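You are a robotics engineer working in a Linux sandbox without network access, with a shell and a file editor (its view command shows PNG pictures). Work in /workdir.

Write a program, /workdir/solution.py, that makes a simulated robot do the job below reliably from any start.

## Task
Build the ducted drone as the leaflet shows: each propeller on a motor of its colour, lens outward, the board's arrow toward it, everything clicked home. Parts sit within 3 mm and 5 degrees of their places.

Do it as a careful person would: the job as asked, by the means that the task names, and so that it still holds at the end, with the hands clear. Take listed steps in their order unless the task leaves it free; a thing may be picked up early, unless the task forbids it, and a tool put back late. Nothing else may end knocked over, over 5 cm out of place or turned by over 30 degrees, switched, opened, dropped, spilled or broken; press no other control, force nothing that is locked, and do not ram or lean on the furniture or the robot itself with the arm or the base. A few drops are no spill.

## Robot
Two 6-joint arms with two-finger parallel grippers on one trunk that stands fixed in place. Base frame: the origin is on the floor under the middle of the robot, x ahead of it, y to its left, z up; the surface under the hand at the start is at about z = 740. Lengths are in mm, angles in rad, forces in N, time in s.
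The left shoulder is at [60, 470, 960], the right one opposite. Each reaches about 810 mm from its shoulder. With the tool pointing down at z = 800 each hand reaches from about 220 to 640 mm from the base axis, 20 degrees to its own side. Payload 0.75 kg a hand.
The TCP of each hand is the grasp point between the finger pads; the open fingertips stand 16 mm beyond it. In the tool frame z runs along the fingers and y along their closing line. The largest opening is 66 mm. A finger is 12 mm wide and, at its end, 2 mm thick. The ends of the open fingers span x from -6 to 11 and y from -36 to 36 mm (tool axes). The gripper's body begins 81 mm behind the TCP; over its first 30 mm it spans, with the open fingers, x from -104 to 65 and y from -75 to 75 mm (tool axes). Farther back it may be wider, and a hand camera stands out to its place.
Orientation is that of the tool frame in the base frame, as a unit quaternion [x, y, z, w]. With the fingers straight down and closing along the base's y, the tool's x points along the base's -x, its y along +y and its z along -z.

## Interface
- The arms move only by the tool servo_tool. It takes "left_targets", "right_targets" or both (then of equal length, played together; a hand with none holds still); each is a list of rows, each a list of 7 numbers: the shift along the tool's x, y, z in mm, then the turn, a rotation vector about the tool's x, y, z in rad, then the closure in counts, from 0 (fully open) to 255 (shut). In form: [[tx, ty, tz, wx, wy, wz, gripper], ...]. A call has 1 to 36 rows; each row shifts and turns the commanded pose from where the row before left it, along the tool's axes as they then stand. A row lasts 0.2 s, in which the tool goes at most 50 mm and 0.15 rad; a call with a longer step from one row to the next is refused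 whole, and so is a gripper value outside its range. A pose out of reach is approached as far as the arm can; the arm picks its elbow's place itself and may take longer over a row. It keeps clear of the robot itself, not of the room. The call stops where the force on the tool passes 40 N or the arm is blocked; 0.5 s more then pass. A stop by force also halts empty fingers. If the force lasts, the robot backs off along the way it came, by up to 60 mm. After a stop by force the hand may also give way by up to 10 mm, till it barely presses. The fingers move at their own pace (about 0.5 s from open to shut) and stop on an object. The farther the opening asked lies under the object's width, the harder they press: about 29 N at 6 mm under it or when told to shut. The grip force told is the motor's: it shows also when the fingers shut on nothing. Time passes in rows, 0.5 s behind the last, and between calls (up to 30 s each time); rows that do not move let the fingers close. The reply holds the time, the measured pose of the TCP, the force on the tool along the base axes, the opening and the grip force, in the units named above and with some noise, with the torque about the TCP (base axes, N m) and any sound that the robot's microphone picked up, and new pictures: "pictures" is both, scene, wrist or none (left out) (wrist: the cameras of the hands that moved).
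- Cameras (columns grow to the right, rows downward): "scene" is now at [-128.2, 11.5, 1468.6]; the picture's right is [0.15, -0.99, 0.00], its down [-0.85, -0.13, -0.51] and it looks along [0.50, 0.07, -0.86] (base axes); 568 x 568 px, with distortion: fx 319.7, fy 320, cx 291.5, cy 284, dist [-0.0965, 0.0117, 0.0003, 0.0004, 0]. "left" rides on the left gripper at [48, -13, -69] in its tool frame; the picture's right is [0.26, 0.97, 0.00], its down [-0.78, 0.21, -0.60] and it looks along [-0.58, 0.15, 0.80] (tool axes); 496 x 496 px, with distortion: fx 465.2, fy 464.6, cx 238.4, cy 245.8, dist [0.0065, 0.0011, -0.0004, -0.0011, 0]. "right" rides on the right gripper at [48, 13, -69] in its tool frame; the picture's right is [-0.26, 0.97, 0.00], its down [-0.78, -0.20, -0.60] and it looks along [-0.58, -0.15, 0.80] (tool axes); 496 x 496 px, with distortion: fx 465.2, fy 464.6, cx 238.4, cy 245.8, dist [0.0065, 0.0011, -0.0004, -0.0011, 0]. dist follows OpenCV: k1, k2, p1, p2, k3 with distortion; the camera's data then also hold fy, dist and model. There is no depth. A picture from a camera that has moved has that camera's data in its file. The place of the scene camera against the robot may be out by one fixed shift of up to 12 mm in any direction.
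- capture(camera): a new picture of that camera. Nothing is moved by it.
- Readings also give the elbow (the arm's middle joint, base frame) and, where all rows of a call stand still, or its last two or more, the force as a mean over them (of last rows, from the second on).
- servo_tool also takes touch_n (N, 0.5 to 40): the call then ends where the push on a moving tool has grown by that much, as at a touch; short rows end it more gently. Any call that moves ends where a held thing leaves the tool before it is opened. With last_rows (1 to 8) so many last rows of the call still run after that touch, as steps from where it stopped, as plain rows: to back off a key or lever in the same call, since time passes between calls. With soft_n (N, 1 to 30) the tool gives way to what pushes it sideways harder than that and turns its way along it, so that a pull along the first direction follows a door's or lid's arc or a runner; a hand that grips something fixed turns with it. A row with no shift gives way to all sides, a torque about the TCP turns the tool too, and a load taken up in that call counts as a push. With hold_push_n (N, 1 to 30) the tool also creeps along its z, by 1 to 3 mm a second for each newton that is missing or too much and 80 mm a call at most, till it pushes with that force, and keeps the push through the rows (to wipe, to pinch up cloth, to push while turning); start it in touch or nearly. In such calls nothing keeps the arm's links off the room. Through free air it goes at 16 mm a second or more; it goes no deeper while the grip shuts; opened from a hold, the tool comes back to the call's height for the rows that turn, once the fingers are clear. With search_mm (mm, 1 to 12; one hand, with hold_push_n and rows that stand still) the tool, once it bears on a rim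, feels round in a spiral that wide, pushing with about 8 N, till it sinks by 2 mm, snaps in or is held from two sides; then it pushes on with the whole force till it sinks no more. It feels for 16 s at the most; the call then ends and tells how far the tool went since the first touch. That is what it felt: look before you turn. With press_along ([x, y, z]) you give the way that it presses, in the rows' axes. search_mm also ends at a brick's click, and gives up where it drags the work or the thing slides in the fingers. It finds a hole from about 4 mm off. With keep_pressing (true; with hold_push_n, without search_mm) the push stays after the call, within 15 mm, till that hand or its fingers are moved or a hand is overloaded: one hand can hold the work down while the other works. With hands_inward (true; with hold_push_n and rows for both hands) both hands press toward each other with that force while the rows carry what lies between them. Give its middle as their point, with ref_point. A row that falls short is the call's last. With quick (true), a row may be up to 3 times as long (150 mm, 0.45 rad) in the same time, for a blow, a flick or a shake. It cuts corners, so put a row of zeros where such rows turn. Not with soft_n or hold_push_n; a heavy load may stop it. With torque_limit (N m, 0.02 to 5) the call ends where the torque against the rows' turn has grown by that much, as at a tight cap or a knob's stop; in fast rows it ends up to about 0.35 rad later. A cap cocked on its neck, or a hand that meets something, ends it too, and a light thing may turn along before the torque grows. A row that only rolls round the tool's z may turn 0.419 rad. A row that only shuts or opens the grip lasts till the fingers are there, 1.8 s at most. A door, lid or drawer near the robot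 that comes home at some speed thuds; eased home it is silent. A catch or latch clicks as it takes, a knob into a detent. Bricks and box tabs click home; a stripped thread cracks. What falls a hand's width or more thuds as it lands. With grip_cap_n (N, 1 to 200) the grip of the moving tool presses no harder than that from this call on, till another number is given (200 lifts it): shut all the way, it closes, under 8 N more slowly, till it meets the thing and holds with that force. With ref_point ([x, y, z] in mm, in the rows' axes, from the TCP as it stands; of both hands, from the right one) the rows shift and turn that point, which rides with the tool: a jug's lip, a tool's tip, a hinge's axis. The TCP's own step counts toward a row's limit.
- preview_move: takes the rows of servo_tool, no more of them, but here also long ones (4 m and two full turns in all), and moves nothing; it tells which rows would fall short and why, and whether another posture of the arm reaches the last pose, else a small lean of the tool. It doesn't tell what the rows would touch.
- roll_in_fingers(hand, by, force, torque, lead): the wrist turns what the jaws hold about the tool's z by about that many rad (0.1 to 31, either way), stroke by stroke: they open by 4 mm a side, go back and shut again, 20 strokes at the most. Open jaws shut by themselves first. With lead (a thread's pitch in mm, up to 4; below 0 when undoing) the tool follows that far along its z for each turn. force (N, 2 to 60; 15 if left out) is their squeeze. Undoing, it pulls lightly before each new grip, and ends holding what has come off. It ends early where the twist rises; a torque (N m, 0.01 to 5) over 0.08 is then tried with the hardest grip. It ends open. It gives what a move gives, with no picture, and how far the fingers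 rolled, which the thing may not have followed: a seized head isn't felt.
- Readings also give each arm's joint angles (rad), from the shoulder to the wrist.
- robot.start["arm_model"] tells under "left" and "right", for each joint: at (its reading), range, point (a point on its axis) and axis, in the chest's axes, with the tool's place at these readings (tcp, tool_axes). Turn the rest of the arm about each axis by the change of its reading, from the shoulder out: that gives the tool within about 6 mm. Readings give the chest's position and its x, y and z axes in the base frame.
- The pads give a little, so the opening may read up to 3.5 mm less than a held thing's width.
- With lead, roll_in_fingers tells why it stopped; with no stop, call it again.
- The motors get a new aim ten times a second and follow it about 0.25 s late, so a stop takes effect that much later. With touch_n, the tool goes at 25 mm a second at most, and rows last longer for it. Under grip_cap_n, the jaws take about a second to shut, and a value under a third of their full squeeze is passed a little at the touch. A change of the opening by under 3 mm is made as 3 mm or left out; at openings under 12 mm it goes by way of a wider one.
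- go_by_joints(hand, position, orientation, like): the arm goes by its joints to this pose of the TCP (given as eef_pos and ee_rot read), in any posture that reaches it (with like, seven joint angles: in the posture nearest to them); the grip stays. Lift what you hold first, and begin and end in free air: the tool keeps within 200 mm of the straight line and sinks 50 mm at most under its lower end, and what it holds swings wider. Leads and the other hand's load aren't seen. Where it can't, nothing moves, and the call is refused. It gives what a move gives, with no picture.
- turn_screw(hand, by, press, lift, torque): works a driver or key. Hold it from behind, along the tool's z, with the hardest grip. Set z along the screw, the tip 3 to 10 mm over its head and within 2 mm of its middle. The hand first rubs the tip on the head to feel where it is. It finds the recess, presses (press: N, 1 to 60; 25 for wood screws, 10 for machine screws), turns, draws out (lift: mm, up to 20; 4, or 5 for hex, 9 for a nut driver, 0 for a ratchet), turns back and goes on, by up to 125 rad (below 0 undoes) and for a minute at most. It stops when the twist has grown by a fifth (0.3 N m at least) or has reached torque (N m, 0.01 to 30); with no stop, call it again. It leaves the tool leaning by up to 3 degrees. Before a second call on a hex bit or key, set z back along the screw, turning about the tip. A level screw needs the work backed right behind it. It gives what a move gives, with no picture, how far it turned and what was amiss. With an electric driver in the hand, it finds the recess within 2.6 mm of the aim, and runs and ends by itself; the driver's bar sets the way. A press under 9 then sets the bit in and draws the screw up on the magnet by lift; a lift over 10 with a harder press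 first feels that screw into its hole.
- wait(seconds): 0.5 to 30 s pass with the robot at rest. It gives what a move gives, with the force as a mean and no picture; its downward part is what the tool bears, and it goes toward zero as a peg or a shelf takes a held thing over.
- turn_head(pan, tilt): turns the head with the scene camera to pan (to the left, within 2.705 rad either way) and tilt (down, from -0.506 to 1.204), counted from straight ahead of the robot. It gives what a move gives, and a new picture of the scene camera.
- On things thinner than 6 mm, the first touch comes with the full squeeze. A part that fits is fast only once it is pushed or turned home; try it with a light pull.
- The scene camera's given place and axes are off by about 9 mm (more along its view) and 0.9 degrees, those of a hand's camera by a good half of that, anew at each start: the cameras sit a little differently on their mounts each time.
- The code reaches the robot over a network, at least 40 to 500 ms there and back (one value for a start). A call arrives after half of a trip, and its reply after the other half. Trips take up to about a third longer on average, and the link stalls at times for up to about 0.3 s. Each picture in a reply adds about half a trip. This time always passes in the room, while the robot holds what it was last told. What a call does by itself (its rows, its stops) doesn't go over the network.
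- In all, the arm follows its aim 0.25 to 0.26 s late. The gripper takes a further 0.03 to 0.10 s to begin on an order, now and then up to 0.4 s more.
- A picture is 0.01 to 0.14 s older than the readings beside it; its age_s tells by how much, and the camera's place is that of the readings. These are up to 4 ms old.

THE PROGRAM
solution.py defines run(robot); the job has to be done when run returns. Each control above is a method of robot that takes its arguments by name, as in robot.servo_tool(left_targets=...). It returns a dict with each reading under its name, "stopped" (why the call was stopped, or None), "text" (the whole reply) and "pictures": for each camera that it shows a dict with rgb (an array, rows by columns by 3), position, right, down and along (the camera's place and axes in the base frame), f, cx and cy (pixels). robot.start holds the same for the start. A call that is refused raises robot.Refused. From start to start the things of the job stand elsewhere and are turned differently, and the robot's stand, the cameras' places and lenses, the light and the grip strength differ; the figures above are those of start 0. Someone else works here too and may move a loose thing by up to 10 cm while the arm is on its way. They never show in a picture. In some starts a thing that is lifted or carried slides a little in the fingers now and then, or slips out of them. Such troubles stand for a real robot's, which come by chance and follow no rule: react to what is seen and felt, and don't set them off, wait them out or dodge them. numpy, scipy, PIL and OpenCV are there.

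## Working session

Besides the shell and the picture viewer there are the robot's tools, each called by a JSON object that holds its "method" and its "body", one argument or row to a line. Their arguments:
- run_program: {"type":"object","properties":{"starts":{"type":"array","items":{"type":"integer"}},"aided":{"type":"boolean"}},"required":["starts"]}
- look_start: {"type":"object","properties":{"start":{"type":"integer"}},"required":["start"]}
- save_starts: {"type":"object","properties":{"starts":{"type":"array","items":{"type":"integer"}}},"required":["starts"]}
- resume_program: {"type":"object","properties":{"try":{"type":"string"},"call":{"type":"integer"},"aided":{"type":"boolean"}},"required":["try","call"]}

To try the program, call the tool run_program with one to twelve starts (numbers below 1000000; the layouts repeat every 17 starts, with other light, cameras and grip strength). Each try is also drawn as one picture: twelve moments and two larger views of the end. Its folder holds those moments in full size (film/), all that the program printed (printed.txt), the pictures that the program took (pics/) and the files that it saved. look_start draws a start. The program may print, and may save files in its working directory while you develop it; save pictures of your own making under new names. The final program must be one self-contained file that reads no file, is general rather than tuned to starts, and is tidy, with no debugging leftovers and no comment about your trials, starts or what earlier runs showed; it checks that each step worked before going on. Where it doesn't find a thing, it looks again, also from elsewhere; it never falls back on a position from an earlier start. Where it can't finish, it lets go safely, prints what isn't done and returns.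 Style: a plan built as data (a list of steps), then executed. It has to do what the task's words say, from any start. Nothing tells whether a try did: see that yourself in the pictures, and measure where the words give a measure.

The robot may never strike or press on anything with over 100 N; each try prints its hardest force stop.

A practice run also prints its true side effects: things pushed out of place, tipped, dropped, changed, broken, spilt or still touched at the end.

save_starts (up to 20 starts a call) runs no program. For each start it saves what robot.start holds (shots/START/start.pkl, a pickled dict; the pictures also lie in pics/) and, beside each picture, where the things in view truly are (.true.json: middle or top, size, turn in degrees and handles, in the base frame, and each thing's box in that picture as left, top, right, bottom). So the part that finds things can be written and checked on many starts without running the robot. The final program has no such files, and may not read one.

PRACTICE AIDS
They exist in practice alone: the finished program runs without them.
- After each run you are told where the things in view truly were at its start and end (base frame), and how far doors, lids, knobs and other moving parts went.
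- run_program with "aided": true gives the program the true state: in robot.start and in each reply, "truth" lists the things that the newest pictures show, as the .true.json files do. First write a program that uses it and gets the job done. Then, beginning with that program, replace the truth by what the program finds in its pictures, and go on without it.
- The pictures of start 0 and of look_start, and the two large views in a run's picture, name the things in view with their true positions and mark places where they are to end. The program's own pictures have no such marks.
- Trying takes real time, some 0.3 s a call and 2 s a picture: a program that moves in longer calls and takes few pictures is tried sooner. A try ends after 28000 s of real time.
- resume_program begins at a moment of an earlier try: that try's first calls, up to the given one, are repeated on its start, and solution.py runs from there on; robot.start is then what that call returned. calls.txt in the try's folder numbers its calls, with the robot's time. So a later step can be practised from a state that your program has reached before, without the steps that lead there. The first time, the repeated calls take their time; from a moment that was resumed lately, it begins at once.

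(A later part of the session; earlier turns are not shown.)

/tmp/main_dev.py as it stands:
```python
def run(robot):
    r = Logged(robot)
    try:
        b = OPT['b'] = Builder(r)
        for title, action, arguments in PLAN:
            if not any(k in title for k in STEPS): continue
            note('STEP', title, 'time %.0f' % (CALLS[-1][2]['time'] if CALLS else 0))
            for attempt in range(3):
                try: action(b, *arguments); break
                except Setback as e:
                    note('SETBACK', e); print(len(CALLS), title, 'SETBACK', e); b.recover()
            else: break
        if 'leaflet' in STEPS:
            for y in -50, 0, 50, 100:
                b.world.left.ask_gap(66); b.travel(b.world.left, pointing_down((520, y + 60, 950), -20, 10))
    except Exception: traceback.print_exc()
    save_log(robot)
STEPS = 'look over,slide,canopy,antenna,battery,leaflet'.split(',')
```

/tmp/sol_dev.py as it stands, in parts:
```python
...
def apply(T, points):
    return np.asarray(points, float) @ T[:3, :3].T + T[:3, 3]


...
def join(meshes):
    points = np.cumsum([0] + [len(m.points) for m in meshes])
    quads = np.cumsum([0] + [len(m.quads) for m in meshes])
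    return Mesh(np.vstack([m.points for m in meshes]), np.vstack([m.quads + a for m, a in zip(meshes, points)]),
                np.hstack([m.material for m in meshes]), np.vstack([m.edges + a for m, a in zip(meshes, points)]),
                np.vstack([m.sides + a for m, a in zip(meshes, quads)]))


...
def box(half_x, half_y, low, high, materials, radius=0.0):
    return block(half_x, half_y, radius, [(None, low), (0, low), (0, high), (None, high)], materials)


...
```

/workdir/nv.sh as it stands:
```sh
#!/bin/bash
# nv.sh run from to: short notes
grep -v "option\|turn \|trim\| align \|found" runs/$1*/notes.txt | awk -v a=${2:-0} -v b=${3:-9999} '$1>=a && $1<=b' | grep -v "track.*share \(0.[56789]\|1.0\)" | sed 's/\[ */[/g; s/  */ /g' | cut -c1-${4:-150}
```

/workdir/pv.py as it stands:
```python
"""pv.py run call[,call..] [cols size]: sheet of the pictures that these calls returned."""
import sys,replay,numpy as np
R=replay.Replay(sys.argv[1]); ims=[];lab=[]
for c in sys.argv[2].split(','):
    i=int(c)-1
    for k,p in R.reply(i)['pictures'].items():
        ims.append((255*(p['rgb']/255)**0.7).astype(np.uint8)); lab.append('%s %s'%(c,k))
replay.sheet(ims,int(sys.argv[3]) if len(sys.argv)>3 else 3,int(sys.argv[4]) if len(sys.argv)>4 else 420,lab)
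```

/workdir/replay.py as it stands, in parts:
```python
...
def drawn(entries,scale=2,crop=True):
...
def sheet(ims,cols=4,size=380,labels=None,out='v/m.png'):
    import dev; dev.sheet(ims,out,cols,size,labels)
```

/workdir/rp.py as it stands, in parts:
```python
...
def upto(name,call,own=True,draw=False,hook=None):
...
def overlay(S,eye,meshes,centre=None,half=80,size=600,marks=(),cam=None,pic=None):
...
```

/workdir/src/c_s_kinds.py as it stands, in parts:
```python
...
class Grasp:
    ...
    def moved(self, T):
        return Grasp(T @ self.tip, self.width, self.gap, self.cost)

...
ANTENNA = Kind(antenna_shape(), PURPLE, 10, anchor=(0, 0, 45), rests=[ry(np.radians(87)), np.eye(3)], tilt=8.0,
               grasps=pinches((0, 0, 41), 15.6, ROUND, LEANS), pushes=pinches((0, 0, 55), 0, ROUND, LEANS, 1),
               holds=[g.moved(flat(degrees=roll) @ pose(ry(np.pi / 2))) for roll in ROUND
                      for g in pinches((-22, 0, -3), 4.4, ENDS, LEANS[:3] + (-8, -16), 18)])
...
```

{"method": "run_program", "body": {
  "starts": [9,0,15]
}}

```text
start 9: the program ran to its end; ended at 256 s after 100 calls; force stops 0; side effects: none; picture: runs/010_start9/film.png
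truly, at the start (base frame, mm): ducted drone chassis middle [502.0, 79.0, 753.0], turned -88.0 degrees; flight board middle [441.0, -151.0, 756.0], turned -78.0 degrees; duct middle [394.0, 421.0, 757.0], turned -101.0 degrees; small green propeller middle [330.0, -184.0, 758.0], turned -78.0 degrees; duct middle [509.0, 398.0, 757.0], turned -101.0 degrees; small pink propeller middle [377.0, -174.0, 758.0], turned -78.0 degrees; duct middle [371.0, 305.0, 757.0], turned -101.0 degrees; small pink propeller middle [351.0, -286.0, 758.0], turned -78.0 degrees; duct middle [487.0, 282.0, 757.0], turned -101.0 degrees; small green propeller middle [398.0, -276.0, 758.0], turned -78.0 degrees; nose camera middle [501.0, -230.0, 758.0], turned 27.0 degrees; tail antenna middle [523.0, -281.0, 753.0], turned 1.0 degrees; canopy middle [500.0, -132.0, 758.0], turned 12.0 degrees; clip-in battery middle [612.0, -80.0, 752.0], turned -17.0 degrees; small parts tray middle [450.0, -212.0, 749.0], turned -78.0 degrees; duct tray middle [440.0, 351.0, 745.0], turned -101.0 degrees
truly, at the end (base frame, mm): ducted drone chassis middle [352.0, 19.0, 753.0], turned -88.0 degrees; flight board middle [441.0, -151.0, 756.0], turned -78.0 degrees; duct middle [394.0, 421.0, 757.0], turned -101.0 degrees; small green propeller middle [330.0, -184.0, 758.0], turned -78.0 degrees; duct middle [509.0, 398.0, 757.0], turned -101.0 degrees; small pink propeller middle [377.0, -174.0, 758.0], turned -78.0 degrees; duct middle [371.0, 305.0, 757.0], turned -101.0 degrees; small pink propeller middle [351.0, -286.0, 758.0], turned -78.0 degrees; duct middle [487.0, 282.0, 757.0], turned -101.0 degrees; small green propeller middle [398.0, -276.0, 758.0], turned -78.0 degrees; nose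 camera middle [501.0, -230.0, 758.0], turned 27.0 degrees; tail antenna middle [408.0, 21.0, 775.0], turned 4.0 degrees; canopy middle [352.0, 19.0, 760.0], turned -88.0 degrees; clip-in battery middle [352.0, 19.0, 778.0], turned -88.0 degrees; duct tray middle [440.0, 351.0, 745.0], turned -101.0 degrees; small parts tray middle [450.0, -212.0, 749.0], turned -78.0 degrees
Traceback (most recent call last):
  File "solution.py", line 1804, in run
    b.world.left.ask_gap(66); b.travel(b.world.left, pointing_down((520, y + 60, 950), -20, 10))
                              ~~~~~~~~^^^^^^^^^^^^^^^^^^^^^^^^^^^^^^^^^^^^^^^^^^^^^^^^^^^^^^^^^^
  File "solution.py", line 1393, in travel
    arm.move(*way, goal, speed=28 if load else 40, still=1, look=True)
    ~~~~~~~~^^^^^^^^^^^^^^^^^^^^^^^^^^^^^^^^^^^^^^^^^^^^^^^^^^^^^^^^^^
  File "solution.py", line 865, in move
    path += self.route(path[-1], goal, speed)
            ~~~~~~~~~~^^^^^^^^^^^^^^^^^^^^^^^
  File "solution.py", line 850, in route
    raise Setback(f'the {self.side} arm cannot reach')
<run_path>.Setback: the left arm cannot reach

start 0: the program ran to its end; ended at 136 s after 54 calls; force stops 0; side effects: none; picture: runs/010_start0/film.png
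truly, at the start (base frame, mm): ducted drone chassis middle [485.0, 48.0, 753.0], turned -91.0 degrees; flight board middle [445.0, -141.0, 756.0], turned -90.0 degrees; duct middle [401.0, 406.0, 757.0], turned -107.0 degrees; small green propeller middle [330.0, -151.0, 758.0], turned -90.0 degrees; duct middle [514.0, 371.0, 757.0], turned -107.0 degrees; small pink propeller middle [378.0, -151.0, 758.0], turned -90.0 degrees; duct middle [367.0, 293.0, 757.0], turned -107.0 degrees; small pink propeller middle [330.0, -255.0, 758.0], turned -90.0 degrees; duct middle [480.0, 259.0, 757.0], turned -107.0 degrees; small green propeller middle [378.0, -255.0, 758.0], turned -90.0 degrees; nose camera middle [442.0, -207.0, 758.0], turned -90.0 degrees; tail antenna middle [295.0, -133.0, 753.0], turned 77.0 degrees; canopy middle [519.0, -172.0, 758.0], turned 88.0 degrees; clip-in battery middle [552.0, -238.0, 757.0], turned -164.0 degrees; small parts tray middle [442.0, -203.0, 749.0], turned -90.0 degrees; duct tray middle [441.0, 332.0, 745.0], turned -107.0 degrees
truly, at the end (base frame, mm): ducted drone chassis middle [316.0, 26.0, 753.0], turned -90.0 degrees; flight board middle [445.0, -141.0, 756.0], turned -90.0 degrees; duct middle [401.0, 406.0, 757.0], turned -107.0 degrees; small green propeller middle [330.0, -151.0, 758.0], turned -90.0 degrees; duct middle [514.0, 371.0, 757.0], turned -107.0 degrees; small pink propeller middle [378.0, -151.0, 758.0], turned -90.0 degrees; duct middle [367.0, 293.0, 757.0], turned -107.0 degrees; small pink propeller middle [330.0, -255.0, 758.0], turned -90.0 degrees; duct middle [480.0, 259.0, 757.0], turned -107.0 degrees; small green propeller middle [378.0, -255.0, 758.0], turned -90.0 degrees;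 nose camera middle [442.0, -207.0, 758.0], turned -90.0 degrees; tail antenna middle [295.0, -133.0, 753.0], turned 77.0 degrees; canopy middle [316.0, 26.0, 760.0], turned 90.0 degrees; clip-in battery middle [552.0, -238.0, 757.0], turned -164.0 degrees; duct tray middle [441.0, 332.0, 745.0], turned -107.0 degrees; small parts tray middle [442.0, -203.0, 749.0], turned -90.0 degrees
41 fit the antenna SETBACK no hand can take the antenna
45 fit the antenna SETBACK no hand can take the antenna
49 fit the antenna SETBACK no hand can take the antenna
Traceback (most recent call last):
  File "solution.py", line 1804, in run
    b.world.left.ask_gap(66); b.travel(b.world.left, pointing_down((520, y + 60, 950), -20, 10))
                              ~~~~~~~~^^^^^^^^^^^^^^^^^^^^^^^^^^^^^^^^^^^^^^^^^^^^^^^^^^^^^^^^^^
  File "solution.py", line 1393, in travel
    arm.move(*way, goal, speed=28 if load else 40, still=1, look=True)
    ~~~~~~~~^^^^^^^^^^^^^^^^^^^^^^^^^^^^^^^^^^^^^^^^^^^^^^^^^^^^^^^^^^
  File "solution.py", line 865, in move
    path += self.route(path[-1], goal, speed)
            ~~~~~~~~~~^^^^^^^^^^^^^^^^^^^^^^^
  File "solution.py", line 850, in route
    raise Setback(f'the {self.side} arm cannot reach')
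<run_path>.Setback: the left arm cannot reach

start 15: the program ran to its end; ended at 128 s after 37 calls; force stops 0; side effects: none; picture: runs/010_start15/film.png
truly, at the start (base frame, mm): ducted drone chassis middle [516.0, 13.0, 753.0], turned 163.0 degrees; flight board middle [445.0, -198.0, 756.0], turned -88.0 degrees; duct middle [392.0, 411.0, 757.0], turned -94.0 degrees; small green propeller middle [330.0, -213.0, 758.0], turned -88.0 degrees; duct middle [509.0, 403.0, 757.0], turned -94.0 degrees; small pink propeller middle [378.0, -211.0, 758.0], turned -88.0 degrees; duct middle [384.0, 293.0, 757.0], turned -94.0 degrees; small pink propeller middle [334.0, -317.0, 758.0], turned -88.0 degrees; duct middle [501.0, 285.0, 757.0], turned -94.0 degrees; small green propeller middle [382.0, -315.0, 758.0], turned -88.0 degrees; nose camera middle [444.0, -264.0, 758.0], turned -88.0 degrees; tail antenna middle [454.0, -302.0, 753.0], turned 11.0 degrees; canopy middle [651.0, -228.0, 753.0], turned -167.0 degrees; clip-in battery middle [528.0, -263.0, 757.0], turned 129.0 degrees; small parts tray middle [444.0, -260.0, 749.0], turned -88.0 degrees
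truly, at the end (base frame, mm): ducted drone chassis middle [362.0, 1.0, 753.0], turned 178.0 degrees; flight board middle [445.0, -198.0, 756.0], turned -88.0 degrees; duct middle [392.0, 411.0, 757.0], turned -94.0 degrees; small green propeller middle [330.0, -213.0, 758.0], turned -88.0 degrees; duct middle [509.0, 403.0, 757.0], turned -94.0 degrees; small pink propeller middle [378.0, -211.0, 758.0], turned -88.0 degrees; duct middle [384.0, 293.0, 757.0], turned -94.0 degrees; small pink propeller middle [334.0, -317.0, 758.0], turned -88.0 degrees; duct middle [501.0, 285.0, 757.0], turned -94.0 degrees; small green propeller middle [382.0, -315.0, 758.0], turned -88.0 degrees; nose camera middle [444.0, -264.0, 758.0], turned -88.0 degrees; tail antenna middle [454.0, -302.0, 753.0], turned 11.0 degrees; canopy middle [649.0, -229.0, 753.0], turned -168.0 degrees; clip-in battery middle [528.0, -263.0, 757.0], turned 129.0 degrees; duct tray middle [446.0, 348.0, 745.0], turned -94.0 degrees; small parts tray middle [444.0, -260.0, 749.0], turned -88.0 degrees
24 fit the canopy SETBACK the canopy is not where it was
28 fit the canopy SETBACK no hand can take the canopy
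32 fit the canopy SETBACK no hand can take the canopy
Traceback (most recent call last):
  File "solution.py", line 1804, in run
    b.world.left.ask_gap(66); b.travel(b.world.left, pointing_down((520, y + 60, 950), -20, 10))
                              ~~~~~~~~^^^^^^^^^^^^^^^^^^^^^^^^^^^^^^^^^^^^^^^^^^^^^^^^^^^^^^^^^^
  File "solution.py", line 1393, in travel
    arm.move(*way, goal, speed=28 if load else 40, still=1, look=True)
    ~~~~~~~~^^^^^^^^^^^^^^^^^^^^^^^^^^^^^^^^^^^^^^^^^^^^^^^^^^^^^^^^^^
  File "solution.py", line 865, in move
    path += self.route(path[-1], goal, speed)
            ~~~~~~~~~~^^^^^^^^^^^^^^^^^^^^^^^
  File "solution.py", line 850, in route
    raise Setback(f'the {self.side} arm cannot reach')
<run_path>.Setback: the left arm cannot reach
```

```bash
cd /workdir && ./nv.sh 010_start9 18; grep "turn " runs/010_*/notes.txt | cut -c10-80 | sed 's/notes.txt//; s/  */ /g'; grep -v "trim\|option" runs/010_start15/notes.txt | awk '$1>=22 && $1<=28' | sed 's/\[ */[/g; s/  */ /g'; grep "found.*canopy" runs/010_start15/notes.txt; grep "antenna" runs/010_start0/notes.txt | sed 's/\[ */[/g; s/  */ /g'; python pv.py 010_start15 23,24 
```

```text
 21 STEP fit the canopy time 74
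 21 transfer canopy 2.85 right
 26 grip canopy gap 37.00 off [-0.36 0.12 -0.1 0.54 -0.52 0.58]
 29 went to 39.00 [-0.45 -0.07 -0. 0.7 -1.78 35.94] [0.7 1.9 2.2]
 30 went to 19.00 [0.23 -0.01 -0.15 0.51 0.95 15.22] [2.2 2.7 2.2]
 31 went to 8.00 [-0.31 0.34 -0.1 -1.08 -1.71 7.21] [-3.1 -4.3 0.8]
 32 went to 0.00 [-0.01 -0.1 -0.04 0.26 0.2 1.1 ] [-4.2 -7.7 5. ]
 33 pressed 11 [349.75 12.82 758.36] [0.9 1.1 16.8] 37.00
 34 TEXT heard: snap
 34 pressed 17 [349.38 12.47 757.42] [3.7 6.9 21.5] 37.00
 37 checked [0.08 -0.72 0.08 0.25 0.06 0.07]
 37 STEP fit the antenna time 120
 37 transfer antenna inf None
 37 first 0.09 right
 42 grip antenna gap 3.30 off [-0.99 -0.25 -0.32 -1.62 -0.13 -2.05]
 44 meeting 4.26 (330.0 -70.0 870.0) yaw 100.8 tilt 45.0
 52 grip antenna gap 14.50 off [1.3 -0.58 -0.64 -0.26 -0.32 -0.54]
 57 went to 37.00 [-0.26 -0.01 0.75 0.72 0.18 33.47] [2.3 -2.3 1.7]
 58 went to 17.00 [0.28 0.12 0.59 -0.85 1.37 14.79] [1.6 -2.1 3. ]
 59 went to 6.00 [-0.66 -0.61 0.15 0.89 -0.95 2.59] [-9.6 10.9 1.7]
 60 went to 0.00 [-0.14 -0.09 -0.45 -0.13 -0.17 2.42] [6.3 -10.7 1.6]
 61 TEXT heard: snap
 61 pressed 11 [406.77 16.08 789.74] [-2.5 3.5 17.4] 14.50
 64 checked [0.11 0.05 -0. 0.5 -0.13 1.74]
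 64 STEP fit the battery time 181
 64 transfer battery 45.02 right
 71 grip battery gap 29.00 off [-0.22 -0.48 0.5 -0.4 -0.53 0.37]
 75 went to 35.20 [0.12 0.1 -0.15 -0.58 2.07 33.76] [0.3 1.5 2.7]
 76 went to 15.20 [0.57 0.18 -0.28 -0.28 2.25 13.76] [-0.7 0.9 1.1]
 82 went to 4.20 [0.07 0.27 0.06 0.33 -0.04 7.56] [-0.3 -2.3 3.7]
 83 went to 0.00 [0.5 -0.04 -0.07 0.64 0.22 6.51] [-1.4 -4.7 5. ]
 84 went to 0.00 [0.38 -0.21 -0.45 0.65 0.2 6.05] [-3.9 -9.5 5.7]
 85 went to 0.00 [0.35 -0.48 0.34 0.55 0.19 5.96] [-1.9 -5.4 4.8]
 87 went to 15.20 [1.29 -0.11 -0.17 0.8 3.87 16.16] [-1.9 -7.8 1.3]
 91 went to 4.20 [0.31 0.42 -0.05 0.67 0.08 7.69] [-1.6 -2.2 3. ]
 92 went to 0.00 [0.15 -0.2 0.06 0.61 0.2 5.85] [-3.6 -10.8 5.9]
 93 went to 0.00 [0.61 -0.33 -0.23 0.63 0.36 5.91] [-2.6 -9. 6. ]
 94 went to 0.00 [0.54 -0.11 0.04 0.61 0.25 5.68] [-1.4 -6.9 4.9]
 95 pressed 11 [351.76 19.61 783.36] [5.2 9.1 11.7] 29.00
 96 TEXT heard: snap
 96 pressed 17 [350.38 18.3 779.57] [6.1 8.6 16.3] 29.00
 99 checked [0.52 0.03 0.1 0.4 -0.23 -0.46]
start0/: 3 turn chassis [25. 21.]
start0/: 6 turn flight board [38. 28. 28. 28.]
start0/: 7 turn nose camera [47. -9. 23. 1.]
start15/: 3 turn chassis [17. 14.]
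start15/: 5 turn flight board [37. 25. 26. 26.]
start15/: 6 turn nose camera [46. -2. 23. -1.]
start9/: 3 turn chassis [26. 20.]
start9/: 6 turn flight board [40. 29. 27. 28.]
start9/: 7 turn nose camera [37. 1. 26. -6.]
 22 track right right fingers share 1.00 hits 238 odd 0.0 blur 0/0 [-0.05 -0.01 0.02 -0. 0. -0.02] (659.7 -262.3 823.1) yaw -166.5 tilt 156.5
 22 track right canopy share 0.79 hits 95 odd 3.2 blur 8/1 [-0.19 -0.42 -0.24 -2.33 2.11 -1.08] (653.7 -235.1 742.7) yaw 103.2 tilt 0.6
 23 track right canopy share 0.54 hits 102 odd 0.6 blur 3/1 [0.09 -0.02 -0.02 0.48 0.12 -0.07] (652.0 -233.3 740.9) yaw 103.2 tilt 0.4
 23 track right canopy share 0.54 hits 102 odd 0.0 blur 14/9 [0.1 -0.01 -0. 0.48 0.12 -0.06] (652.0 -233.3 740.9) yaw 103.2 tilt 0.4
 23 track right canopy share 0.54 hits 102 odd 0.0 blur 56/63 [0.11 -0. -0. 0.48 0.12 -0.06] (652.0 -233.3 740.9) yaw 103.2 tilt 0.4
 24 track right canopy share 0.36 hits 41 odd 0.1 blur 3/1 [0.02 -0.05 -0.08 0.13 0.02 0.08] (652.0 -233.5 740.7) yaw 103.2 tilt 0.4
 24 track right canopy share 0.36 hits 41 odd 0.0 blur 15/9 [0.01 -0.03 -0.12 0.18 -0. 0.21] (652.1 -233.5 740.6) yaw 103.2 tilt 0.5
 24 track right canopy share 0.34 hits 41 odd 2.9 blur 59/63 [0.65 -0.89 -0.48 -1.42 0.9 -3.4 ] (649.3 -235.4 743.1) yaw 102.8 tilt 1.3
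 24 SETBACK the canopy is not where it was
 28 found left canopy share 0.84 hits 31 odd 0.0 blur 13/3 [-0.04 0.07 0.02 -0.17 0.45 0.24] (381.3 512.7 759.2) yaw -94.1 tilt 90.1
 28 transfer canopy inf None
 28 first inf None
 28 SETBACK no hand can take the canopy
  8    found right canopy share 0.90 hits 121 odd 1.8 blur 25/3 [-0.09 -0.25 -0.14  0.16  0.09 -2.69] (656.1 -234.9 742.2) yaw 103.9 tilt 0.3
 28    found left canopy share 0.84 hits 31 odd 0.0 blur 13/3 [-0.04  0.07  0.02 -0.17  0.45  0.24] (381.3 512.7 759.2) yaw -94.1 tilt 90.1
 8 option right antenna share 0.95 hits 96 odd 0.6 blur 24/5 [-0.18 3.87 -3.01 0.21 -0.01 -0.4 ] (274.3 -118.4 752.2) yaw -12.4 tilt 89.0
 8 option right antenna share 0.95 hits 94 odd 0.6 blur 23/5 [1. 1.09 4.48 0.06 -1.04 -1.26] (274.2 -118.7 752.9) yaw -12.1 tilt 89.8
 8 option right antenna share 0.45 hits 42 odd 0.1 blur 22/5 [-1.13 -0.31 -1.99 1.2 -0.13 -0.33] (362.4 -136.5 751.8) yaw 169.2 tilt 88.5
 8 option right antenna share 0.48 hits 45 odd 0.7 blur 22/7 [2.46 -0.19 4.24 0.24 -2.01 0.34] (362.6 -134.5 748.5) yaw 171.7 tilt 84.3
 8 option right antenna share 0.48 hits 43 odd 3.8 blur 22/11 [6.86 -1.65 9.8 -1.01 -3.64 0.23] (362.2 -133.0 746.2) yaw 173.9 tilt 80.7
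 8 found right antenna share 0.95 hits 94 odd 0.1 blur 24/5 [0.46 2.44 0.89 -0.07 -0.01 -0.6 ] (274.2 -118.6 752.6) yaw -12.2 tilt 89.4
 10 track right antenna share 0.93 hits 93 odd 2.4 blur 3/1 [-1.08 1.05 0.52 -0.73 -1.23 -0.96] (271.8 -116.5 752.9) yaw -12.6 tilt 89.6
 41 STEP fit the antenna time 116
 41 transfer antenna inf None
 41 SETBACK no hand can take the antenna
 45 transfer antenna inf None
 45 SETBACK no hand can take the antenna
 49 transfer antenna inf None
 49 SETBACK no hand can take the antenna
```

```bash
cd /workdir && cat > t5.py <<'EOF'
import rp,replay,sys
name,key=sys.argv[1],sys.argv[2]; calls=list(map(int,sys.argv[3].split(',')))
S,b=rp.upto(name,max(calls),draw=True,own=len(sys.argv)<5)
seen={}
for e in S.DRAW:
    if key in e[1] and e[0] in calls and e[2]!='  option': seen.setdefault(e[0],e)
replay.sheet(replay.drawn(list(seen.values())),3,420)
EOF
python t5.py 010_start15 canopy 8,22,23,24,28 && echo ok
```

```text
24 fit the canopy SETBACK the canopy is not where it was
28 fit the canopy SETBACK no hand can take the canopy
ok
```

View /workdir/v/m.png

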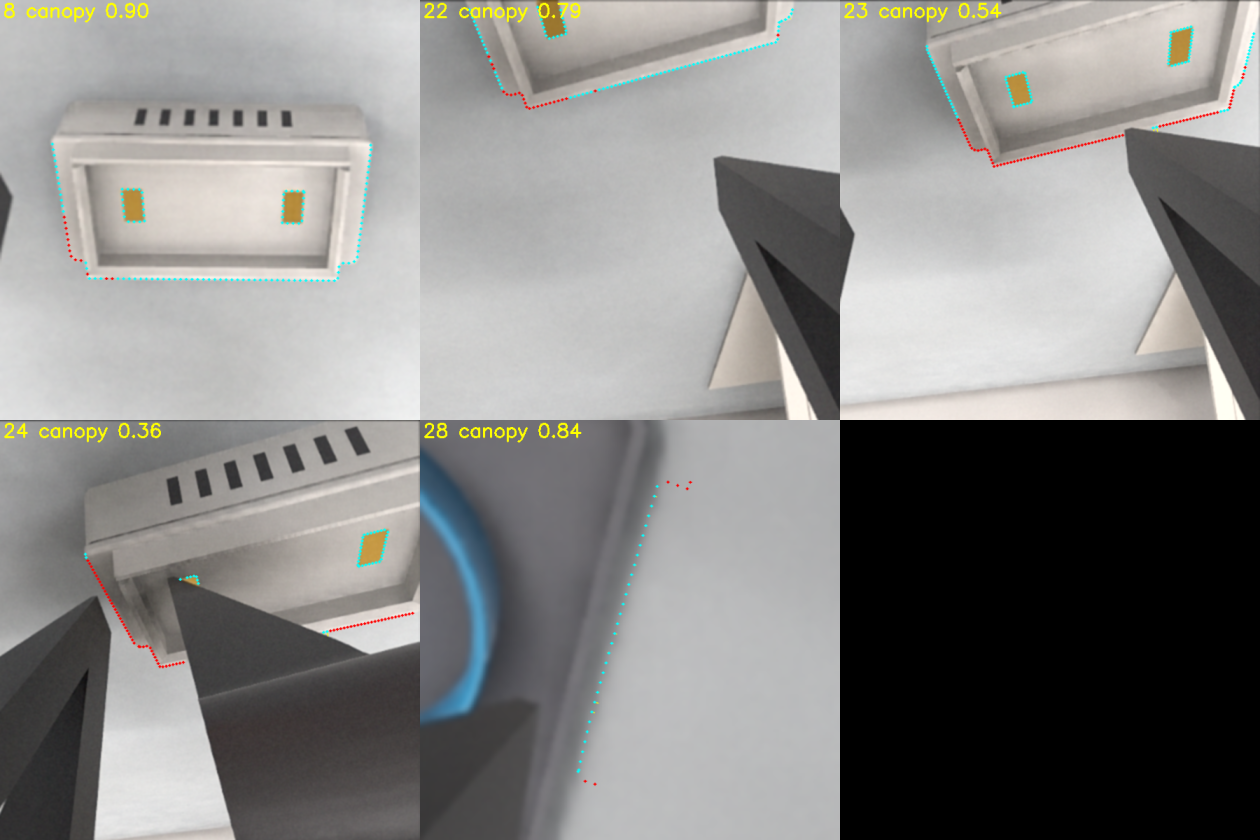

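```bash
cd /workdir && cat > t6.py <<'EOF'
import rp,replay,numpy as np
snaps={}
def hook(S,i):
    if i in (6,7,8,10):
        w=S.OPT['b'].world; arm=w.right; a=w.things['antenna']
        snaps[i]=(arm.picture,arm.camera,w.trays[0].pose,a.pose if a.guess is not None else None)
S,b=rp.upto('010_start0',12,hook=hook)
ims=[]
for i in 8,10:
    pic,cam,C,A=snaps[i]
    ims.append(rp.overlay(S,None,[S.ANTENNA.mesh.moved(A),S.join([S.box(145,110,0,18,0),S.box(142,107,5,18,0)]).moved(C)],S.apply(A,(0,0,27)),130,600,cam=cam,pic=pic))
    ims.append(rp.overlay(S,None,[],None,248,600,cam=cam,pic=pic))
replay.sheet(ims,2,560)
EOF
python t6.py && echo ok
```

```text
ok
```

```bash
cd /workdir; ls; wc -l src/*; cat src/a_geometry.py src/b_shapes.py
```

```text
an2.py
build.py
cam.py
dev.py
devtail.py
ed.py
idlib.py
kin.py
lay.py
m_steps.py
m_survey.py
mk.sh
models.py
mont.py
nv.sh
off.py
old
pfit.py
pics
plan_test.py
pv.py
replay.py
rp.py
runs
s2.py
shots
solution.py
src
start0
t1.py
t2.py
t3.py
t4.py
t5.py
t6.py
v
vis.py
  100 src/a_geometry.py
  177 src/b_shapes.py
  227 src/c_pictures.py
   74 src/c_s_kinds.py
  340 src/d_robot.py
  227 src/e_world.py
  208 src/f_choosing.py
  278 src/g_skills.py
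  127 src/h_job.py
 1758 total
"""Builds the ducted drone with two arms, guided by the scene camera and the hand cameras.

Lengths are in mm and angles in rad, unless a name says degrees. A pose is a 4 x 4 matrix. The pose of a hand is
that of its tip frame: the tool's axes, with the origin midway between the fingertips.
"""
import itertools
from collections import namedtuple

import cv2
import numpy as np
from scipy import ndimage
from scipy.spatial.transform import Rotation

TABLE = 740.0
UP = np.array([0.0, 0.0, 1.0])


class Setback(Exception):
    """An attempt did not work; the step can be tried again."""


# ====================================================================== poses
def rot(vector):
    return cv2.Rodrigues(np.asarray(vector, float).reshape(3))[0]


def rotvec(R):
    return Rotation.from_matrix(R).as_rotvec()


def rx(angle):
    return rot([angle, 0, 0])


def ry(angle):
    return rot([0, angle, 0])


def rz(angle):
    return rot([0, 0, angle])


def pose(R=None, p=(0, 0, 0)):
    T = np.eye(4)
    T[:3, 3] = p
    if R is not None:
        T[:3, :3] = R
    return T


def flat(x=0.0, y=0.0, z=0.0, degrees=0.0):
    return pose(rz(np.radians(degrees)), (x, y, z))


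def pointing_down(p, yaw_degrees, lean_degrees):
    """A hand at p whose fingers lean from straight down toward the given compass direction."""
    return pose(rz(np.radians(yaw_degrees)) @ ry(np.radians(180 - lean_degrees)), p)


def raised(T, height):
    return flat(z=height) @ T


def inv(T):
    return pose(T[:3, :3].T, -T[:3, :3].T @ T[:3, 3])


def apply(T, points):
    return np.asarray(points, float) @ T[:3, :3].T + T[:3, 3]


def nudge(step, about=(0, 0, 0)):
    """The move made of a turn (step[:3]) round a point and a shift (step[3:])."""
    R = rot(step[:3])
    return pose(R, about - R @ about + step[3:])


def twist(T, about):
    """The turn round a point and the shift that make up the move T."""
    return np.r_[rotvec(T[:3, :3]), apply(T, about) - about]


def lever(R, origin, point):
    """Maps a small move given in the axes R round origin to the same move in base axes round point."""
    return np.block([[R, np.zeros((3, 3))], [np.cross(R.T, point - origin).T, R]])


def spread(degrees, mm):
    """The covariance of a small turn and shift."""
    return np.diag(np.r_[np.broadcast_to(np.radians(degrees), 3), np.broadcast_to(mm, 3)] ** 2)


def length(vector):
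    return float(np.linalg.norm(vector))


def heading(vector):
    return float(np.degrees(np.arctan2(vector[1], vector[0])))


# ====================================================================== shapes
PLAIN, LIGHT, BLACK, SLATE, WHITE, PINK, GREEN, YELLOW, GOLD, BLUE, RED, PURPLE = range(12)
HUES = {PINK: (337, 15), GREEN: (112, 30), YELLOW: (45, 14), GOLD: (37, 16), BLUE: (203, 18), RED: (3, 14),
        PURPLE: (272, 24)}
SHADES = {BLACK: 0, SLATE: 1, LIGHT: 2, WHITE: 3}


class Mesh:
    """Quads with a material each, and the edges between them with the quad on either side."""

    def __init__(self, points, quads, material, edges, sides):
        self.points, self.quads, self.material, self.edges, self.sides = points, quads, material, edges, sides
        corners = points[quads]
        normals = np.cross(corners[:, 2] - corners[:, 0], corners[:, 3] - corners[:, 1])
        self.normals = normals / (np.linalg.norm(normals, axis=1, keepdims=True) + 1e-12)
        self.heights = (self.normals * corners[:, 0]).sum(1)

    def moved(self, T):
        return Mesh(apply(T, self.points), self.quads, self.material, self.edges, self.sides)

    def at(self, x=0.0, y=0.0, z=0.0, degrees=0.0):
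        return self.moved(flat(x, y, z, degrees))

    def cloud(self):
        """Points along all edges, a few millimetres apart."""
        a, b = self.points[self.edges].transpose(1, 0, 2)
        count = np.ceil(np.linalg.norm(b - a, axis=1) / 3 + 1e-6).astype(int)
        edge = np.repeat(np.arange(len(a)), count)
        share = (np.arange(len(edge)) - np.repeat(np.cumsum(count) - count, count)) / count[edge]
        points = a[edge] + share[:, None] * (b - a)[edge]
        return points[np.unique(np.round(points / 3), axis=0, return_index=True)[1]]


def loft(loops, materials):
    """A skin over closed loops that run anticlockwise, from the underside to the top."""
    loops = np.array(loops, float)
    bands, n = len(loops) - 1, loops.shape[1]
    b, i = np.divmod(np.arange(bands * n), n)
    here, on = b * n + i, b * n + (i + 1) % n
    edges = np.r_[np.c_[here, on], np.c_[here, here + n]]
    sides = np.r_[np.c_[here, (here - n) % (bands * n)], np.c_[here, b * n + (i - 1) % n]]
    return Mesh(loops.reshape(-1, 3), np.c_[here, on, on + n, here + n],
                np.repeat(np.broadcast_to(materials, bands), n), edges, sides)


def join(meshes):
    points = np.cumsum([0] + [len(m.points) for m in meshes])
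    quads = np.cumsum([0] + [len(m.quads) for m in meshes])
    return Mesh(np.vstack([m.points for m in meshes]), np.vstack([m.quads + a for m, a in zip(meshes, points)]),
                np.hstack([m.material for m in meshes]), np.vstack([m.edges + a for m, a in zip(meshes, points)]),
                np.vstack([m.sides + a for m, a in zip(meshes, quads)]))


def lathe(profile, materials, n=24):
    """A turned body from (radius, height) pairs."""
    a = np.arange(n) * 2 * np.pi / n
    swell = 1 + (np.pi / n) ** 2 / 3
    return loft([np.c_[swell * r * np.cos(a), swell * r * np.sin(a), np.full(n, z)] for r, z in profile], materials)


def block(half_x, half_y, radius, profile, materials):
    """A body with a rounded oblong section from (inset, height) pairs; an inset of None closes it."""
    per = 4 if radius else 1
    a = np.radians(np.repeat([0, 90, 180, 270], per) + np.tile(np.linspace(0, 90, per), 4))
    sx, sy = np.repeat([1, -1, -1, 1], per), np.repeat([1, 1, -1, -1], per)
    loops = []
    for inset, z in profile:
        if inset is None:
            loops.append(np.tile([0, 0, z], (len(a), 1)))
        else:
            r = max(radius - inset, 0.01) if radius else 0
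            loops.append(np.c_[sx * (half_x - inset - r) + r * np.cos(a), sy * (half_y - inset - r) + r * np.sin(a),
                               np.full(len(a), z)])
    return loft(loops, materials)


def box(half_x, half_y, low, high, materials, radius=0.0):
    return block(half_x, half_y, radius, [(None, low), (0, low), (0, high), (None, high)], materials)


def cylinder(radius, low, high, materials, n=24):
    return lathe([(0, low), (radius, low), (radius, high), (0, high)], materials, n)


def patch(corners, z, material):
    loop = np.c_[np.array(corners, float), np.full(len(corners), z)]
    middle = np.tile(loop.mean(0), (len(loop), 1))
    return loft([middle, loop, middle], material)


def oblong(half_x, half_y):
    return [(half_x, half_y), (-half_x, half_y), (-half_x, -half_y), (half_x, -half_y)]


# Each part has its underside at z = 0 and x toward the drone's nose.
MOTORS = {(47, 64): PINK, (47, -64): GREEN, (-47, 64): GREEN, (-47, -64): PINK}
NOSE, TAIL, DECK, BELL_TOP, POCKET = 57.0, -56.0, 7.0, 19.7, 26.0


def chassis_shape():
    top = [PLAIN, PLAIN, SLATE]
    frame = block(13.1, 14.1, 0, [(2.5, 0), (0, 0), (0, 5.2), (1.1, 5.2), (2.5, 3.8), (2.5, 0)], YELLOW)
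    socket = lathe([(4.7, 0), (7.5, 0), (7.5, 9), (5.8, 9), (4.7, 7.9), (4.7, 0)], GOLD)
    parts = [box(71, 21, -4, 0, top, 6).at(1), frame.at(NOSE), socket.at(TAIL)]
    for (x, y), colour in MOTORS.items():
        pod = [lathe([(37.4, -4), (42.85, -4), (42.85, 0), (37.4, 0), (37.4, -4)], top + [PLAIN], 48),
               cylinder(4, -DECK, -4, PLAIN, 6), cylinder(10.3, -4, 0, PLAIN, 12), cylinder(8.2, 0, 3.6, PLAIN, 12),
               lathe([(0, 3.6), (9.2, 3.6), (9.2, 10.7), (7.2, 12.7), (0, 12.7)], colour), cylinder(1, 12.7, 20, PLAIN, 6)]
        for turn, half in (0, 32), (120, 19.2), (-120, 19.2):
            spoke = join([box(half, 3.55, -4, 0, top).at(half), box(1.5, 3.5, 0, 6, PLAIN).at(38.5)])
            pod.append(spoke.at(degrees=heading((-x, -y)) + turn))
        parts += [join(pod).at(x, y), cylinder(1.2, 0, 11, PLAIN, 6).at(*np.sign([x, y]) * 10),
                  box(2, 1.5, 0, 9, PLAIN).at(*np.sign([x, y]) * (31.5, 14.5))]
    return join(parts).at(z=DECK)


def board_shape():
    grommet = lathe([(0, 4.3), (3.04, 4.3), (3.04, 6.5), (2.54, 7), (0, 7)], RED, 16)
    return join([box(14.5, 14.5, 2.7, 4.3, PLAIN, 2.5), box(5.5, 5.5, 4.3, 5.7, BLACK),
                 patch([(5.2, 0), (-0.1, 4.5), (-0.1, -4.5)], 5.8, WHITE), patch(oblong(2.6, 1.6), 5.8, WHITE).at(-2.6)]
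                + [grommet.at(x, y) for x, y in oblong(10, 10)])


def camera_shape():
    profile = [(None, 0), (1.8, 0), (0.5, 0.5), (0, 1.8), (0, 24.2), (0.5, 25.5), (1.8, 26), (None, 26)]
    return join([block(10, 11, 1.8, profile, YELLOW), cylinder(6.8, 0, 8, BLACK).moved(pose(ry(np.pi / 2), (10, 0, 15.7)))])


def canopy_shape():
    parts = [block(38, 19, 2, [(None, 0), (0, 0), (0, 18), (1, 19), (None, 19)], [PLAIN, PLAIN, WHITE, WHITE]),
             block(32.05, 18.1, 0, [(2.5, 19), (0, 19), (0, 26.2), (1.1, 26.2), (2.5, 24.8), (2.5, 19)], WHITE)]
    vent = patch(oblong(1.2, 4), 19.1, BLACK).moved(pose(rx(np.pi / 2), (0, 0, 8)))
    half = join([patch(oblong(2.5, 5), 19.2, GOLD).at(20)] + [vent.at(x) for x in range(-18, 19, 6)])
    return join(parts + [half, half.at(degrees=180)])


def antenna_shape():
    return join([lathe([(0, 0), (3, 0), (3.8, 0.8), (3.8, 12), (0, 12)], GOLD, 16), cylinder(2.2, 12, 35, BLACK, 10),
                 lathe([(0, 35), (5.7, 35), (7.8, 37.1), (7.8, 52.9), (5.7, 55), (0, 55)], PURPLE)])


def propeller_shape(colour, hand):
    pitch, loops = rx(hand * np.radians(19)), []
    for r, half in (4.5, 0), (4.5, 2.7), (11, 5.5), (18, 6.7), (25, 6), (32, 4.4), (35.5, 3), (37.5, 0):
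        thick = 0.6 if half else 0
        loops.append(np.array([(r, half, 0), (r, 0, thick), (r, -half, 0), (r, 0, -thick)]) @ pitch.T + (0, 0, 4.6))
    blade = loft(loops, colour)
    hub = lathe([(0, 0), (5.35, 0), (5.35, 9), (1.05, 9), (0, 9)], [colour, colour, colour, PLAIN])
    return join([hub, blade, blade.at(degrees=180)])


def duct_shape():
    return lathe([(40, 0), (42.5, 0), (43, 24), (40, 24), (40, 0)], BLUE, 64)


def battery_shape():
    profile = [(None, -29), (1, -29), (0, -28), (0, -26.8), (0, 26.8), (0, 28), (1, 29), (None, 29)]
    return block(12, 15, 1.6, profile, [BLACK] * 3 + [RED] + [BLACK] * 3).moved(pose(ry(np.pi / 2), (0, 0, 12)))


def tray_shape(half_x, half_y, rim):
    tile = patch(oblong(half_x / 5 - 0.6, half_y / 5 - 0.6), 5, SLATE)
    floor = [tile.at((half_x - 3) * i / 5, (half_y - 3) * j / 5) for i in range(-4, 5, 2) for j in range(-4, 5, 2)]
    walls = [box(half / 5, 1.5, 0, rim, SLATE).at(half * i / 5, away - 1.5).at(degrees=turn) for i in range(-4, 5, 2)
             for half, away, turns in ((half_x, half_y, (0, 180)), (half_y, half_x, (90, 270))) for turn in turns]
    return join(floor + walls)


def fingers_shape(gap):
    sections = [(-76, -32, 24, 4.5, 30, 30), (-63, -30, 24.3, 4.5, 30, 30), (-52.6, -23.7, 15.2, 5.1, 25.4, 20),
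                (0, -5, 5, -0.07, 1.65, 1.65)]
    loops = [[(front, inner, z), (front, outer, z), (back, outer_back, z), (back, inner, z)]
             for z, back, front, inner, outer, outer_back in sections]
    loops = np.array([[(0, 10, -76)] * 4] + loops + [[(0, 1, 0)] * 4]) + (0, gap / 2, 0)
    return join([loft(side, [PLAIN] * 3 + [BLACK] * 2) for side in (loops, loops[:, ::-1] * (1, -1, 1))])
```

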